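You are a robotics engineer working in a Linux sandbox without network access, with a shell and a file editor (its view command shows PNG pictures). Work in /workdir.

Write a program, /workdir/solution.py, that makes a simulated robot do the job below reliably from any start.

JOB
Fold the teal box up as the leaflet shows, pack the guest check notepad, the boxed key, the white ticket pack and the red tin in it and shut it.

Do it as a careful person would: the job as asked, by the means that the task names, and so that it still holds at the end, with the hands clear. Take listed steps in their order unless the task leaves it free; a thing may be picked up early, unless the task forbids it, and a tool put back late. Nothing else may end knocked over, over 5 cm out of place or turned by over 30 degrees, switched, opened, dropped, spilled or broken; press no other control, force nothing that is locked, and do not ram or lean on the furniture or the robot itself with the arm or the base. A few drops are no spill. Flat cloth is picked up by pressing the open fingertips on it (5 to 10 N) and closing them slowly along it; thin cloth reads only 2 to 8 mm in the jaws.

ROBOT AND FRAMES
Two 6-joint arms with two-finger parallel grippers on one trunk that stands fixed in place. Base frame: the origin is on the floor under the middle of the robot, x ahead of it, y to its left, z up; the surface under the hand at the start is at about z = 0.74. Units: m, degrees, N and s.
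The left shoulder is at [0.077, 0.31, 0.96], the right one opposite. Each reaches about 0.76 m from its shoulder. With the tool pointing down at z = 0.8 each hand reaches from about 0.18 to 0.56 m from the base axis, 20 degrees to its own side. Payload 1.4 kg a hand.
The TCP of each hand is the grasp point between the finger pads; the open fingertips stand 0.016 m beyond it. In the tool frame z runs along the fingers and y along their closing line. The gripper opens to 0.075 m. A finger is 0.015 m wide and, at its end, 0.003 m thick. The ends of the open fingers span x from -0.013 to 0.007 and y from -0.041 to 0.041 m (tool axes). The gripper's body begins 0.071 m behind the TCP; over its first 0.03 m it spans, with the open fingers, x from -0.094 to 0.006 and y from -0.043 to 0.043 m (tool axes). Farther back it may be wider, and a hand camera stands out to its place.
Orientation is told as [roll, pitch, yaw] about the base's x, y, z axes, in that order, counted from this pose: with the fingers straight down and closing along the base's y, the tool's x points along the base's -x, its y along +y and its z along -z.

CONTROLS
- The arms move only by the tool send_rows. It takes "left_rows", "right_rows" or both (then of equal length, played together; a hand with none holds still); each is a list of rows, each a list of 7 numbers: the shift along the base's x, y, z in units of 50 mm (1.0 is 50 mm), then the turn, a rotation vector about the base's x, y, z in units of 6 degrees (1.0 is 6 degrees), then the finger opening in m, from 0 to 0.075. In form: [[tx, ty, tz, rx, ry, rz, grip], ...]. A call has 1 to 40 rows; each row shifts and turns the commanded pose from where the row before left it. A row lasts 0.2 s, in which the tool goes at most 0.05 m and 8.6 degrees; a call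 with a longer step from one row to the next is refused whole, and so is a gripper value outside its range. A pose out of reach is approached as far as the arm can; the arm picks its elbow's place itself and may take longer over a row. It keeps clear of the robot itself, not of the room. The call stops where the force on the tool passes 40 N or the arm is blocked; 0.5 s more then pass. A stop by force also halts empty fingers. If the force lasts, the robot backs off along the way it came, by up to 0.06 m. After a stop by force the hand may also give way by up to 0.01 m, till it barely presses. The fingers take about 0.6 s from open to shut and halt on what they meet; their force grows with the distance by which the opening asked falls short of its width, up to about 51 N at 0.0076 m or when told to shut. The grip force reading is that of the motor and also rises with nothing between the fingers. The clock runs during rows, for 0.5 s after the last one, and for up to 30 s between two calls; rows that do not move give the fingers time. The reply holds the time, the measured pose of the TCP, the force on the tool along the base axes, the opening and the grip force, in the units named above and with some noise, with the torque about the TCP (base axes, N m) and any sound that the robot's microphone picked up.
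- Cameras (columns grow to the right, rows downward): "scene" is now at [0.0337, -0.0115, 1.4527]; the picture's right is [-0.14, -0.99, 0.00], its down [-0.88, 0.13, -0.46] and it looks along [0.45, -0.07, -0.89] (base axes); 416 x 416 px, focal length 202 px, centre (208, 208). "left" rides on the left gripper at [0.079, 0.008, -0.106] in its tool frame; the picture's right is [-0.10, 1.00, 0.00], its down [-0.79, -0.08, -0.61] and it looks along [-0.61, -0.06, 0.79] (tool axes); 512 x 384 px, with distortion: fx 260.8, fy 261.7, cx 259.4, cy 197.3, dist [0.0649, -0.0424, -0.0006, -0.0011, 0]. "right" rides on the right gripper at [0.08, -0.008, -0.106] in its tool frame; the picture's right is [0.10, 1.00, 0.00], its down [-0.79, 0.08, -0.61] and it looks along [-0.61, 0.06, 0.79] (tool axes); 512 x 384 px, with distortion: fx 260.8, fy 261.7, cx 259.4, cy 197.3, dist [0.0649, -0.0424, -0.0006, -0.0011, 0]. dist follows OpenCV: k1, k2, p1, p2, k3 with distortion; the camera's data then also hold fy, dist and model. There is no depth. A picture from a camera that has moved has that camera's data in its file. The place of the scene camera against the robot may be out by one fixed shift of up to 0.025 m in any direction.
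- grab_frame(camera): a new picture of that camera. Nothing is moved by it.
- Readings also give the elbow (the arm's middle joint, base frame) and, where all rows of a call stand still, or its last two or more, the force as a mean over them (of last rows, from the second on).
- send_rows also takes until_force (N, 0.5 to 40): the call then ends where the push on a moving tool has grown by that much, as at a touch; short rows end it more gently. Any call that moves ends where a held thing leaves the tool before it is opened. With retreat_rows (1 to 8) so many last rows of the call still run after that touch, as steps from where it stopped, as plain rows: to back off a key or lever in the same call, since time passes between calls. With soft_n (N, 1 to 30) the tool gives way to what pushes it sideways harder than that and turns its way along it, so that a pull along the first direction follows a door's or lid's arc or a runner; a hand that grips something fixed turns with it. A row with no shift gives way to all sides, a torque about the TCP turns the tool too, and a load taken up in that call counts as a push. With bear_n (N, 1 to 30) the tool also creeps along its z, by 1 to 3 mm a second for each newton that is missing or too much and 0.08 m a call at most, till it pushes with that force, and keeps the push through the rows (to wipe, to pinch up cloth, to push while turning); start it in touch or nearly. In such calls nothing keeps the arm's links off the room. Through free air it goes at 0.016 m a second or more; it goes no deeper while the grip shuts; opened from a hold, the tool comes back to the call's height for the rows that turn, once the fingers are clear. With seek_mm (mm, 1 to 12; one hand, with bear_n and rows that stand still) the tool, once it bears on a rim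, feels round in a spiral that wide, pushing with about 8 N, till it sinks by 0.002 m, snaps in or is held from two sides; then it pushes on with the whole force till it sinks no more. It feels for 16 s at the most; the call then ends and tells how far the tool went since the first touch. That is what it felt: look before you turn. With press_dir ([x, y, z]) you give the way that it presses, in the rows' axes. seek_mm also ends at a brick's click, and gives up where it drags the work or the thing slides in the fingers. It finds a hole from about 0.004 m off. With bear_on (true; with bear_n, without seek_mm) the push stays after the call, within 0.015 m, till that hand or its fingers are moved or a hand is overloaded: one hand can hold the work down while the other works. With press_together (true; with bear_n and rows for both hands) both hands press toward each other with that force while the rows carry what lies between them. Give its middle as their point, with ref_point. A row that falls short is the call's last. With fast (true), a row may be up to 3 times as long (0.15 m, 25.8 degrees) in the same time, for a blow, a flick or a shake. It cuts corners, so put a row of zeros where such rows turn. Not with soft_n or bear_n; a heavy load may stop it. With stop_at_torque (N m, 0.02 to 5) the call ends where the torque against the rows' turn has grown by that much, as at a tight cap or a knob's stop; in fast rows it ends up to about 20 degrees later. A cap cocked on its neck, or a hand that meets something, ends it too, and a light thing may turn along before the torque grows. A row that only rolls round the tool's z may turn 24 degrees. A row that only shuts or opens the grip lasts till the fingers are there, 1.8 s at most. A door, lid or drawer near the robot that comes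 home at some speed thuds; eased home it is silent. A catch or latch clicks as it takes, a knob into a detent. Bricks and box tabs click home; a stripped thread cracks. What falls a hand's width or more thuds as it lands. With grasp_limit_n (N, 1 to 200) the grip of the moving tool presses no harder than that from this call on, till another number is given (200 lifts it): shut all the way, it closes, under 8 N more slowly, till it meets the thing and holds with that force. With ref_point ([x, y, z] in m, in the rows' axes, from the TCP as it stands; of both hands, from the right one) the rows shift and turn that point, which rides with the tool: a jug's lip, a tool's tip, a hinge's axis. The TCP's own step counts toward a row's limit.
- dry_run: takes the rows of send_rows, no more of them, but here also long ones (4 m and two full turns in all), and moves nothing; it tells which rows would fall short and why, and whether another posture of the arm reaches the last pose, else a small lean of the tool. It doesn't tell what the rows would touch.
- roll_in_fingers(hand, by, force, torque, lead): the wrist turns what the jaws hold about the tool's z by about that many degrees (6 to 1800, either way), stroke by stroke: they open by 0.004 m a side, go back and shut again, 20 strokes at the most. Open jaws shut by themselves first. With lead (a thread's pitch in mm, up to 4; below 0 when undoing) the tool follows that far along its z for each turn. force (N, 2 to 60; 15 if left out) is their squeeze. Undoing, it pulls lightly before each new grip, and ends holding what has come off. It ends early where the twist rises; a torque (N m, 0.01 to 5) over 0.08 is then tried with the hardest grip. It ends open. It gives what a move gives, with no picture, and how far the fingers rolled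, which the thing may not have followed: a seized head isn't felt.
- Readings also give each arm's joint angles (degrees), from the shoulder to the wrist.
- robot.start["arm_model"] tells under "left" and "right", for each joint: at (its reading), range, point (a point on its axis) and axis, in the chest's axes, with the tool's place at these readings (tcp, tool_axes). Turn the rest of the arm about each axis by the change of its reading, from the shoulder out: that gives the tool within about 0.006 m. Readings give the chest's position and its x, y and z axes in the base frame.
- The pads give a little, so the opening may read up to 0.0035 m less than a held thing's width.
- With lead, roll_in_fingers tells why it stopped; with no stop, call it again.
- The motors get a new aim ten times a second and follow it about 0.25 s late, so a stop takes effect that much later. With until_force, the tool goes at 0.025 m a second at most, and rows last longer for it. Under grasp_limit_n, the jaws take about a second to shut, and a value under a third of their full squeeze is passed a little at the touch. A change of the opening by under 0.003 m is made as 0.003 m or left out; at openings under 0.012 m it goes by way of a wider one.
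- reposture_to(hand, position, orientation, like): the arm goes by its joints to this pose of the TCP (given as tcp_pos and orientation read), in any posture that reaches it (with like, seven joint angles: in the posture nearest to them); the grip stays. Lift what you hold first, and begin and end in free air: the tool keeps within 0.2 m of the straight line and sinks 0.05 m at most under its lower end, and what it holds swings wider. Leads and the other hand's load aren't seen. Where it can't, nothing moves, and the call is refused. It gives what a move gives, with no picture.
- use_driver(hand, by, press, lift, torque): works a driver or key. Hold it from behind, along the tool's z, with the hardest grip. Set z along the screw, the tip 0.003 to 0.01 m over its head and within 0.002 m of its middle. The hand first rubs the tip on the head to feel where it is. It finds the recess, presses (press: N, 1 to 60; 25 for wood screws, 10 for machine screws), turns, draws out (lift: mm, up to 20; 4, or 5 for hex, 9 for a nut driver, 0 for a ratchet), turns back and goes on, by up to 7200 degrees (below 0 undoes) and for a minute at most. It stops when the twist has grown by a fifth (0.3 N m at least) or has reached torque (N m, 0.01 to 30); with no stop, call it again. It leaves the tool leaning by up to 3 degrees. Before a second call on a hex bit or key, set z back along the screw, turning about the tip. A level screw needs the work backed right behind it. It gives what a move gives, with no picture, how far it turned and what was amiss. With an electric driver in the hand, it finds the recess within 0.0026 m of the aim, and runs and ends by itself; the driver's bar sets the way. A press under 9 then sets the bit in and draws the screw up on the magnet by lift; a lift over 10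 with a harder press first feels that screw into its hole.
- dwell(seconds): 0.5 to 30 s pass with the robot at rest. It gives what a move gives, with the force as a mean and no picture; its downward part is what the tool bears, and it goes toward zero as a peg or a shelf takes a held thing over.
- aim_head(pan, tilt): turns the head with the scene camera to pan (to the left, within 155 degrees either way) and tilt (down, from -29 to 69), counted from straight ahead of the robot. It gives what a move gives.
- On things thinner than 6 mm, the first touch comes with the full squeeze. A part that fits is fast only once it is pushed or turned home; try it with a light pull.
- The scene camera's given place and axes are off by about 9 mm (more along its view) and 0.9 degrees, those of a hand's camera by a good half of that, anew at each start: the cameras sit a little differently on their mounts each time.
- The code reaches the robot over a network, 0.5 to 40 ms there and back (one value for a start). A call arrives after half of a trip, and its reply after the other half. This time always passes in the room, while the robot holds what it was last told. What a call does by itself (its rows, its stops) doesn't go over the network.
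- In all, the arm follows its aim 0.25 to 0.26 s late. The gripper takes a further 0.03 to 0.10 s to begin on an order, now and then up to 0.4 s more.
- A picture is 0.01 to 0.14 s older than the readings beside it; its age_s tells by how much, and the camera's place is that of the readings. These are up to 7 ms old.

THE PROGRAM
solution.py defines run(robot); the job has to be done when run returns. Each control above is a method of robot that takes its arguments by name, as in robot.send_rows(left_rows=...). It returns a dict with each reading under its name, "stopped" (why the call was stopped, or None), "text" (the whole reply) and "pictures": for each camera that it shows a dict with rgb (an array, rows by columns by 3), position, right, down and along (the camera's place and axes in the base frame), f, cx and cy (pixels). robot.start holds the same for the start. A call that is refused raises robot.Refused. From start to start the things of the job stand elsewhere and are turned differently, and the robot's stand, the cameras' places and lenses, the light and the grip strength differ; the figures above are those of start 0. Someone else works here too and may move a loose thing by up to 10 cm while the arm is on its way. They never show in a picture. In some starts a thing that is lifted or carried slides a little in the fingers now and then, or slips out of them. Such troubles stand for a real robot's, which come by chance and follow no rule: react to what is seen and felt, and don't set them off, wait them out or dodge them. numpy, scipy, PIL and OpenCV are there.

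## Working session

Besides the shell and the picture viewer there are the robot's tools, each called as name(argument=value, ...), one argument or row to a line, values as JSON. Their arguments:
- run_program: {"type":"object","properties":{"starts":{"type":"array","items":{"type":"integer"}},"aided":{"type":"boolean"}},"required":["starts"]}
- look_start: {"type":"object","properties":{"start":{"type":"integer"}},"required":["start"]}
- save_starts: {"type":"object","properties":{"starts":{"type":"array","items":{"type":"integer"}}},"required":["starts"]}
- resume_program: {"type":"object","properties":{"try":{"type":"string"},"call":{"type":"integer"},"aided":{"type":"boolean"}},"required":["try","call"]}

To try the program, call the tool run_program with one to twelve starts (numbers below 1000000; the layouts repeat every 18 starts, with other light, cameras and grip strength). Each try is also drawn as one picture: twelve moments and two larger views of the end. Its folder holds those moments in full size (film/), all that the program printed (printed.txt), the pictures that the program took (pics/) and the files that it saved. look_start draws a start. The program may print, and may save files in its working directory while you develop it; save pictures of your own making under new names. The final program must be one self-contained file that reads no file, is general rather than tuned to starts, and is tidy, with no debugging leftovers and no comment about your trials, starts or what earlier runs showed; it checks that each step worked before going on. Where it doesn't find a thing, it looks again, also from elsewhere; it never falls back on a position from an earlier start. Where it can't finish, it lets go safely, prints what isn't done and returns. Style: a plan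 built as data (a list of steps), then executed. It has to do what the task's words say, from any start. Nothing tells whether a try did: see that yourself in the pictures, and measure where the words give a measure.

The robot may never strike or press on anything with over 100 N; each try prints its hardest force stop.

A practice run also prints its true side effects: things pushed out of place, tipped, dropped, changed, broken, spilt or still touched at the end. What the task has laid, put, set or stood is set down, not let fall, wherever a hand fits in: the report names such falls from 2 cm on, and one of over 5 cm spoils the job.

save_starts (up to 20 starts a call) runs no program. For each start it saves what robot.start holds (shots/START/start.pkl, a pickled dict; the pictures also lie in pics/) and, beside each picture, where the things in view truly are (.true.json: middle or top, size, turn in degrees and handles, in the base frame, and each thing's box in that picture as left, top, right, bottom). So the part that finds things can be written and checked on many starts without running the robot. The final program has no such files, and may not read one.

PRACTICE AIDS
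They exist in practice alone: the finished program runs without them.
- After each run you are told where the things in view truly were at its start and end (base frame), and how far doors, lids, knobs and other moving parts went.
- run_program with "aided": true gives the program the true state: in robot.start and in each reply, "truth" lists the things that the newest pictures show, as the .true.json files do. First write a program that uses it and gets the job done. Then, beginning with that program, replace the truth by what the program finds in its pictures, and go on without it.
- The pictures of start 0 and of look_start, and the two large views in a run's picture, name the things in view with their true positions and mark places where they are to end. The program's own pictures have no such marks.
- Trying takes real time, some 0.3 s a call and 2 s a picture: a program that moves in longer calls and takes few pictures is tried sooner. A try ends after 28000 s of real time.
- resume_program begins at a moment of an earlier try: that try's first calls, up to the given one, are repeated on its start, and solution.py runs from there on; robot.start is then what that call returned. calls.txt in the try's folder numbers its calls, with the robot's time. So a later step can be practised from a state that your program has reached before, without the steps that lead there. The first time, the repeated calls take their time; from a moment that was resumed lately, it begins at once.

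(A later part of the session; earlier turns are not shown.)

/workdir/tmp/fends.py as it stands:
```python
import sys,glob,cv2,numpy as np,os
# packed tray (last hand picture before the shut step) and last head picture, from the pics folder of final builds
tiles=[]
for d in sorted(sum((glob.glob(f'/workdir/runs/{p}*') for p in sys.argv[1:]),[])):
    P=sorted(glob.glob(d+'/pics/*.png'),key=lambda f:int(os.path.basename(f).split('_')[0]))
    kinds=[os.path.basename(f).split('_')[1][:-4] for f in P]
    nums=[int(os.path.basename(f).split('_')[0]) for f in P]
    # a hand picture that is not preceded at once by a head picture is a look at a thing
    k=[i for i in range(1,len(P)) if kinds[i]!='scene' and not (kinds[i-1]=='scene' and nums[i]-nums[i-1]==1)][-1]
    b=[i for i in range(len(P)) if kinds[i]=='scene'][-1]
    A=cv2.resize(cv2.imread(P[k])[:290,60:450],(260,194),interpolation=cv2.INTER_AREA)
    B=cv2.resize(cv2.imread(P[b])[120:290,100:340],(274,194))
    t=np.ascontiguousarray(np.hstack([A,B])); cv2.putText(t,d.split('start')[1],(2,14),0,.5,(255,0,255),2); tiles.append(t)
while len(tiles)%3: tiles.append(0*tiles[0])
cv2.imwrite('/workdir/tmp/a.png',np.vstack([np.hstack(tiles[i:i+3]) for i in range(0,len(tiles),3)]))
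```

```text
truly, at the start (base frame, m): teal box middle [0.442, -0.293, 0.741], turned -3.0 degrees; guest check notepad middle [0.525, 0.176, 0.748], turned 109.0 degrees; teal box inside top [0.442, -0.292, 0.742], turned -3.0 degrees; boxed key middle [0.41, 0.143, 0.748], turned -101.0 degrees; white ticket pack middle [0.635, 0.149, 0.748], turned 20.0 degrees; red tin middle [0.408, 0.257, 0.748], turned 173.0 degrees; teal box left back ear middle [0.318, -0.186, 0.741], turned to 0.0 degrees (shut 90.0, open 0.0); teal box back wall middle [0.446, -0.191, 0.741], turned to -0.0 degrees (shut 90.0, open 0.0); teal box left lid wing middle [0.332, -0.084, 0.741], turned to 0.0 degrees (shut 90.0, open 0.0); teal box left side middle [0.313, -0.288, 0.741], turned to 0.0 degrees (shut 90.0, open 0.0); teal box lid middle [0.451, -0.093, 0.741], turned to 0.0 degrees (shut 90.0, open 0.0); teal box lid flap middle [0.455, 0.001, 0.741], turned to -0.0 degrees (shut 90.0, open 0.0); teal box left front ear middle [0.309, -0.389, 0.741], turned to -0.0 degrees (shut 90.0, open 0.0); teal box right back ear middle [0.575, -0.198, 0.741], turned to 0.0 degrees (shut 90.0, open 0.0); teal box right lid wing middle [0.57, -0.095, 0.741], turned to 0.0 degrees (shut 90.0, open 0.0); teal box front wall middle [0.437, -0.396, 0.741], turned to -0.0 degrees (shut 90.0, open 0.0)
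truly, at the end (base frame, m): teal box middle [0.444, -0.329, 0.741], turned 31.0 degrees; guest check notepad middle [0.424, -0.298, 0.75], turned 121.0 degrees; boxed key middle [0.463, -0.347, 0.75], turned -148.0 degrees; white ticket pack middle [0.467, -0.346, 0.766], turned -59.0 degrees; red tin middle [0.426, -0.301, 0.766], turned 102.0 degrees; teal box left lid wing middle [0.361, -0.377, 0.775], turned to 94.5 degrees (shut 90.0, open 0.0); teal box left side middle [0.357, -0.381, 0.769], turned to 89.3 degrees (shut 90.0, open 0.0); teal box left front ear middle [0.42, -0.428, 0.769], turned to 89.6 degrees (shut 90.0, open 0.0); teal box left back ear middle [0.345, -0.304, 0.769], turned to 89.5 degrees (shut 90.0, open 0.0); teal box lid middle [0.441, -0.324, 0.796], turned to 92.1 degrees (shut 90.0, open 0.0); teal box wall top middle [0.481, -0.391, 0.796], turned to 85.8 degrees (shut 90.0, open 0.0); short divider middle [0.366, -0.625, 0.755], turned -90.0 degrees; teal box inner wall middle [0.48, -0.388, 0.769], turned to 93.4 degrees (shut 90.0, open 0.0); short divider middle [0.4, -0.625, 0.755], turned -90.0 degrees; teal box front wall middle [0.483, -0.393, 0.769], turned to 89.5 degrees (shut 90.0, open 0.0); teal box back wall middle [0.405, -0.264, 0.769], turned to 87.8 degrees (shut 90.0, open 0.0)
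truly, parts that move: teal box left back ear turns from 90 (shut) to 0 (open) degrees: 0 at the start, -11.4 to 152.2 on the way, 89.5 at the end; teal box back wall turns from 90 (shut) to 0 (open) degrees: -0 at the start, -2 to 90.4 on the way, 87.8 at the end; teal box left lid wing turns from 90 (shut) to 0 (open) degrees: 0 at the start, 0 to 159.4 on the way, 94.5 at the end; teal box left side turns from 90 (shut) to 0 (open) degrees: 0 at the start, 0 to 143.4 on the way, 89.3 at the end; teal box lid turns from 90 (shut) to 0 (open) degrees: 0 at the start, -1.5 to 92.1 on the way, 92.1 at the end; teal box lid flap turns from 90 (shut) to 0 (open) degrees: -0 at the start, -0.1 to 105.2 on the way, 87.8 at the end; teal box left front ear turns from 90 (shut) to 0 (open) degrees: -0 at the start, -11.4 to 152.5 on the way, 89.6 at the end; teal box right back ear turns from 90 (shut) to 0 (open) degrees: 0 at the start, -4.2 to 142.2 on the way, 89.5 at the end
The box is folded, packed and shut.

start 3079: the program ran to its end; ended at 1321 s after 750 calls; force stops 0; side effects: none; picture: runs/115_start3079/film.png
truly, at the start (base frame, m): teal box middle [0.343, -0.285, 0.741], turned 16.0 degrees; guest check notepad middle [0.361, 0.087, 0.749], turned -176.0 degrees; teal box inside top [0.342, -0.284, 0.742], turned 16.0 degrees; boxed key middle [0.237, 0.056, 0.75], turned -81.0 degrees; white ticket pack middle [0.497, 0.046, 0.748], turned 26.0 degrees; red tin middle [0.491, -0.046, 0.748], turned -142.0 degrees; teal box lid flap middle [0.26, -0.001, 0.741], turned to -0.0 degrees (shut 90.0, open 0.0); teal box right lid wing middle [0.4, -0.055, 0.741], turned to 0.0 degrees (shut 90.0, open 0.0); teal box lid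 middle [0.287, -0.092, 0.741], turned to -0.0 degrees (shut 90.0, open 0.0); teal box back wall middle [0.314, -0.187, 0.741], turned to -0.0 degrees (shut 90.0, open 0.0); teal box left back ear middle [0.191, -0.223, 0.741], turned to 0.0 degrees (shut 90.0, open 0.0); teal box left lid wing middle [0.171, -0.122, 0.741], turned to 0.0 degrees (shut 90.0, open 0.0); teal box right back ear middle [0.437, -0.152, 0.741], turned to 0.0 degrees (shut 90.0, open 0.0); teal box left side middle [0.219, -0.321, 0.741], turned to -0.0 degrees (shut 90.0, open 0.0); teal box right side middle [0.466, -0.249, 0.741], turned to 0.0 degrees (shut 90.0, open 0.0); teal box front wall middle [0.371, -0.383, 0.741], turned to -0.0 degrees (shut 90.0, open 0.0)
truly, at the end (base frame, m): white ticket pack middle [0.398, -0.373, 0.766], turned -70.0 degrees; teal box left lid wing middle [0.295, -0.38, 0.774], turned to 94.7 degrees (shut 90.0, open 0.0); teal box left side middle [0.291, -0.384, 0.769], turned to 89.4 degrees (shut 90.0, open 0.0); teal box wall top middle [0.411, -0.418, 0.796], turned to 87.9 degrees (shut 90.0, open 0.0); teal box lid middle [0.384, -0.345, 0.795], turned to 93.0 degrees (shut 90.0, open 0.0); teal box lid flap middle [0.408, -0.412, 0.77], turned to 86.9 degrees (shut 90.0, open 0.0); teal box inner wall middle [0.41, -0.416, 0.769], turned to 91.3 degrees (shut 90.0, open 0.0); teal box front wall middle [0.411, -0.42, 0.769], turned to 89.5 degrees (shut 90.0, open 0.0); teal box back wall middle [0.361, -0.279, 0.769], turned to 87.9 degrees (shut 90.0, open 0.0); teal box right side middle [0.482, -0.316, 0.769], turned to 89.4 degrees (shut 90.0, open 0.0); short divider middle [0.266, -0.725, 0.755], turned -90.0 degrees; short divider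 middle [0.3, -0.725, 0.755], turned -90.0 degrees; long divider middle [0.334, -0.725, 0.755], turned -90.0 degrees; divider rest middle [0.3, -0.725, 0.746], turned -90.0 degrees; keepsake box lid middle [0.47, -0.708, 0.756], turned -90.0 degrees
truly, parts that move: teal box lid flap turns from 90 (shut) to 0 (open) degrees: -0 at the start, -0.1 to 109 on the way, 86.9 at the end; teal box right lid wing turns from 90 (shut) to 0 (open) degrees: 0 at the start, 0 to 157.2 on the way, 93.8 at the end; teal box lid turns from 90 (shut) to 0 (open) degrees: -0 at the start, -1.5 to 93 on the way, 93 at the end; teal box back wall turns from 90 (shut) to 0 (open) degrees: -0 at the start, -1.1 to 90.4 on the way, 87.9 at the end; teal box left back ear turns from 90 (shut) to 0 (open) degrees: 0 at the start, -13.9 to 152.7 on the way, 88.9 at the end; teal box left lid wing turns from 90 (shut) to 0 (open) degrees: 0 at the start, 0 to 159.4 on the way, 94.7 at the end; teal box right back ear turns from 90 (shut) to 0 (open) degrees: 0 at the start, -19.1 to 146.4 on the way, 90 at the end; teal box left side turns from 90 (shut) to 0 (open) degrees: -0 at the start, -0 to 144.7 on the way, 89.4 at the end
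Trying again: the box does not look as it should.
The box is folded, packed and shut.

start 3080: the program ran to its end; ended at 1404 s after 775 calls; force stops 0; side effects: none; picture: runs/115_start3080/film.png
truly, at the start (base frame, m): teal box middle [0.429, -0.271, 0.741], turned 21.0 degrees; guest check notepad middle [0.491, 0.124, 0.748], turned 7.0 degrees; teal box inside top [0.428, -0.27, 0.742], turned 21.0 degrees; boxed key middle [0.373, 0.098, 0.749], turned 131.0 degrees; white ticket pack middle [0.574, 0.023, 0.748], turned 139.0 degrees; red tin middle [0.671, 0.031, 0.748], turned -118.0 degrees; teal box left lid wing middle [0.246, -0.121, 0.741], turned to -0.0 degrees (shut 90.0, open 0.0); teal box lid middle [0.358, -0.083, 0.741], turned to -0.0 degrees (shut 90.0, open 0.0); teal box left back ear middle [0.273, -0.221, 0.741], turned to 0.0 degrees (shut 90.0, open 0.0); teal box lid flap middle [0.325, 0.006, 0.741], turned to -0.0 degrees (shut 90.0, open 0.0); teal box back wall middle [0.393, -0.175, 0.741], turned to -0.0 degrees (shut 90.0, open 0.0); teal box left side middle [0.308, -0.316, 0.741], turned to -0.0 degrees (shut 90.0, open 0.0); teal box right lid wing middle [0.468, -0.038, 0.741], turned to 0.0 degrees (shut 90.0, open 0.0); teal box right back ear middle [0.513, -0.131, 0.741], turned to 0.0 degrees (shut 90.0, open 0.0); teal box right side middle [0.549, -0.226, 0.741], turned to 0.0 degrees (shut 90.0, open 0.0); teal box left front ear middle [0.344, -0.411, 0.741], turned to -0.0 degrees (shut 90.0, open 0.0)
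truly, at the end (base frame, m): red tin middle [0.411, -0.324, 0.766], turned -94.0 degrees; teal box left lid wing middle [0.328, -0.383, 0.773], turned to 93.7 degrees (shut 90.0, open 0.0); teal box left side middle [0.324, -0.387, 0.769], turned to 89.5 degrees (shut 90.0, open 0.0); teal box wall top middle [0.442, -0.427, 0.796], turned to 87.5 degrees (shut 90.0, open 0.0); teal box lid middle [0.419, -0.352, 0.794], turned to 93.6 degrees (shut 90.0, open 0.0); teal box inner wall middle [0.441, -0.424, 0.769], turned to 91.7 degrees (shut 90.0, open 0.0); teal box front wall middle [0.442, -0.429, 0.769], turned to 89.5 degrees (shut 90.0, open 0.0); teal box back wall middle [0.399, -0.285, 0.769], turned to 87.9 degrees (shut 90.0, open 0.0); short divider middle [0.366, -0.675, 0.755], turned -90.0 degrees; short divider middle [0.4, -0.675, 0.755], turned -90.0 degrees; divider rest middle [0.4, -0.675, 0.746], turned -90.0 degrees; teal box right side middle [0.518, -0.328, 0.769], turned to 89.5 degrees (shut 90.0, open 0.0); long divider middle [0.434, -0.675, 0.755], turned -90.0 degrees
truly, parts that move: teal box left lid wing turns from 90 (shut) to 0 (open) degrees: -0 at the start, -0 to 157.9 on the way, 93.7 at the end; teal box lid turns from 90 (shut) to 0 (open) degrees: -0 at the start, -1.4 to 93.6 on the way, 93.6 at the end; teal box left back ear turns from 90 (shut) to 0 (open) degrees: 0 at the start, -11.1 to 152.2 on the way, 88.6 at the end; teal box lid flap turns from 90 (shut) to 0 (open) degrees: -0 at the start, -0.1 to 110.5 on the way, 86.3 at the end; teal box back wall turns from 90 (shut) to 0 (open) degrees: -0 at the start, -1.3 to 90.4 on the way, 87.9 at the end; teal box left side turns from 90 (shut) to 0 (open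) degrees: -0 at the start, -0 to 143.6 on the way, 89.5 at the end; teal box right lid wing turns from 90 (shut) to 0 (open) degrees: 0 at the start, 0 to 157.6 on the way, 93.6 at the end; teal box right back ear turns from 90 (shut) to 0 (open) degrees: 0 at the start, -11.3 to 146.9 on the way, 86 at the end
The box is folded, packed and shut.
```

```bash
cd /workdir && python3 tmp/fends.py 115_ && cmp solution.py old/final114.py && echo same && cat runs/115_*/printed.txt
```

```text
same
The box is folded, packed and shut.
The box is folded, packed and shut.
The box is folded, packed and shut.
The box is folded, packed and shut.
The box is folded, packed and shut.
The box is folded, packed and shut.
The box is folded, packed and shut.
The box is folded, packed and shut.
The box is folded, packed and shut.
The box is folded, packed and shut.
Trying again: the box does not look as it should.
The box is folded, packed and shut.
The box is folded, packed and shut.
```

View /workdir/tmp/a.png

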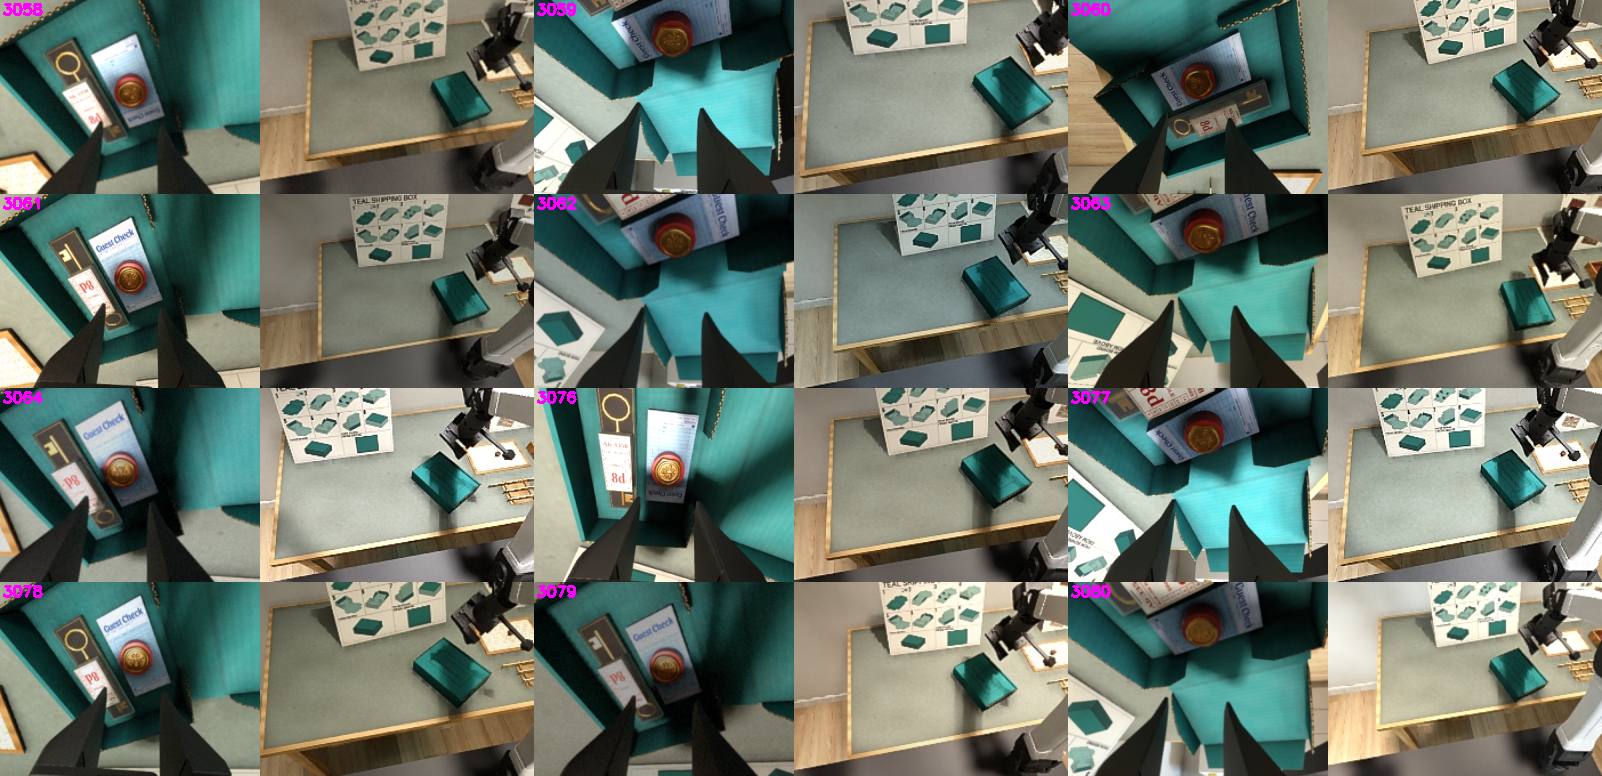

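```bash
cd /workdir && python3 -m py_compile solution.py && wc -l solution.py && grep -nE "^\s*(import|from) " solution.py; echo ---; grep -nE "\bopen\(|pickle|np\.load|imread|imwrite|\.save\(|truth|debug|TODO" solution.py; echo ---; grep -n "print(" solution.py; echo ---; tail -90 solution.py
```

```text
2400 solution.py
1:import contextlib
2:import copy
3:import functools
4:import itertools
5:import re
7:import numpy as np
8:import cv2
9:from scipy import ndimage
10:from scipy.optimize import least_squares
11:from scipy.spatial import ConvexHull
12:from scipy.spatial.transform import Rotation as Rot
---
---
589:def footprint(name, T, margin=0.0):
664:        ours = (blank < .015) | (self.distance([footprint(name, T) for name, T in things.items()]) < .025)
1167:        return table.read(table.distance([footprint(name, T) for name, T in self.loose_things().items()]), points)
1860:    others = [footprint(n, T) for n, T in job.things.items() if n != name]
1959:    rig, hand, load = job.rig, way.hand, footprint(name, inv(way.poses[0]))
2064:        wanted = plan and [*outlines, footprint(name, plan[1], .014)]
2092:    lane = [footprint(name, shifted(start, share * ((.38, .08, TABLE) - start[:3, 3])), .025) for share in np.linspace(0, 1, 9)]
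2387:            print(f'Trying again: {failure}.')
2396:            print(f'Stopped: {failure}. Not done: ' + '; '.join(what for what, _, _ in PLAN[k:]) + '.')
2400:    print('The box is folded, packed and shut.')
---
    rig.call('dwell', seconds=15)
    held_up = rig.pose('right')[2, 3] > lowering[-1][2, 3] + .007 and rig.force('right')[2] > 6
    job.right([shifted(lowering[-1], up * EZ) for up in (.01, .09)], step=.01, rest=2)
    rig.move({'left': [away]})
    rig.park('left')
    rig.call('dwell', seconds=10)
    job.observe('right')
    rig.park('right')
    if job.box.angles['lid'] < 82:
        raise Failed('the lid did not stay shut')
    if held_up:
        raise RuntimeError('something in the box holds the lid up')


def survey(job):
    """Calibrates on the flat box and maps the table."""
    job.box, views = calibrate(job.rig)
    job.mats = {camera: mat_colour(views[camera], job.box) for camera in views}
    job.rig.table = Table(views['scene'][-1], job.mats['scene'], job.box, {})


def find_things(job):
    """Finds the things, and maps the table again without them."""
    rig = job.rig
    for name in SLOTS:
        locate(job, name)
    rig.park(*HANDS)
    rig.aim_head(*HEAD_POSES[0])
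    rig.table = Table(rig.look('scene'), job.mats['scene'], job.box, job.things)


def let_go(job):
    """Opens the hands where they are, draws them back from the work, parks them and sets their aims afresh."""
    rig = job.rig
    for hand in ('right', 'left'):
        if rig.pose(hand)[2, 3] < TABLE + .17:
            rig.move({hand: [rig.pose(hand)]}, grip={hand: min(rig.gap(hand) + .02, OPEN)}, rest=2)
            back = rig.pose(hand) @ frame(None, -.03 * EZ)
            rig.move({hand: [back, shifted(back, .04 * EZ)]}, step=.02)
        try:
            rig.park(hand)
        except Failed:
            rig.call('reposture_to', hand=hand, position=rig.park_pose(hand)[:3, 3].tolist(), orientation=[0, 0, 30 * SIDE[hand]])
        rig.take_up(hand, rig.read_pose(hand))


PLAN = [('find the box', survey, ()),
        ('find the things', find_things, ()),
        ('fold up one side', fold_side, (1,)),
        ('turn the box so that its lid is on the left', turn_lid_left, ()),
        ('fold up the other side', fold_side, (2,)),
        ('loosen the inner wall', loosen_inner_wall, ()),
        ('turn in the ears', fold_ears, ()),
        ('fold up the front wall and roll the inner wall over the ears', fold_front, ()),
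        ('fold up the first wing', fold_panel, ('wing-',)),
        ('fold up the second wing', fold_panel, ('wing+',)),
        ('fold up the flap', fold_panel, ('flap',)),
        ('fold up the back wall', fold_back, ()),
        ('lay the box ready', lay_ready, ()),
        *((f'pack the {name}', pack, (name,)) for name in SLOTS),
        ('shut the lid', shut, ())]
ATTEMPTS = 4


def carry_out(job, step, arguments):
    """Does a step. After a failure the hands let go, the box is looked at anew and the step is tried again."""
    for attempt in range(ATTEMPTS):
        try:
            if attempt:
                let_go(job)
            if attempt and job.mats:
                job.observe()
            return step(job, *arguments)
        except (Failed, ValueError) as failure:
            if attempt == ATTEMPTS - 1:
                raise
            print(f'Trying again: {failure}.')


def run(robot):
    job = Job(robot)
    for k, (_, step, arguments) in enumerate(PLAN):
        try:
            carry_out(job, step, arguments)
        except Exception as failure:
            print(f'Stopped: {failure}. Not done: ' + '; '.join(what for what, _, _ in PLAN[k:]) + '.')
            with contextlib.suppress(Failed):
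                let_go(job)
            return
    print('The box is folded, packed and shut.')
```

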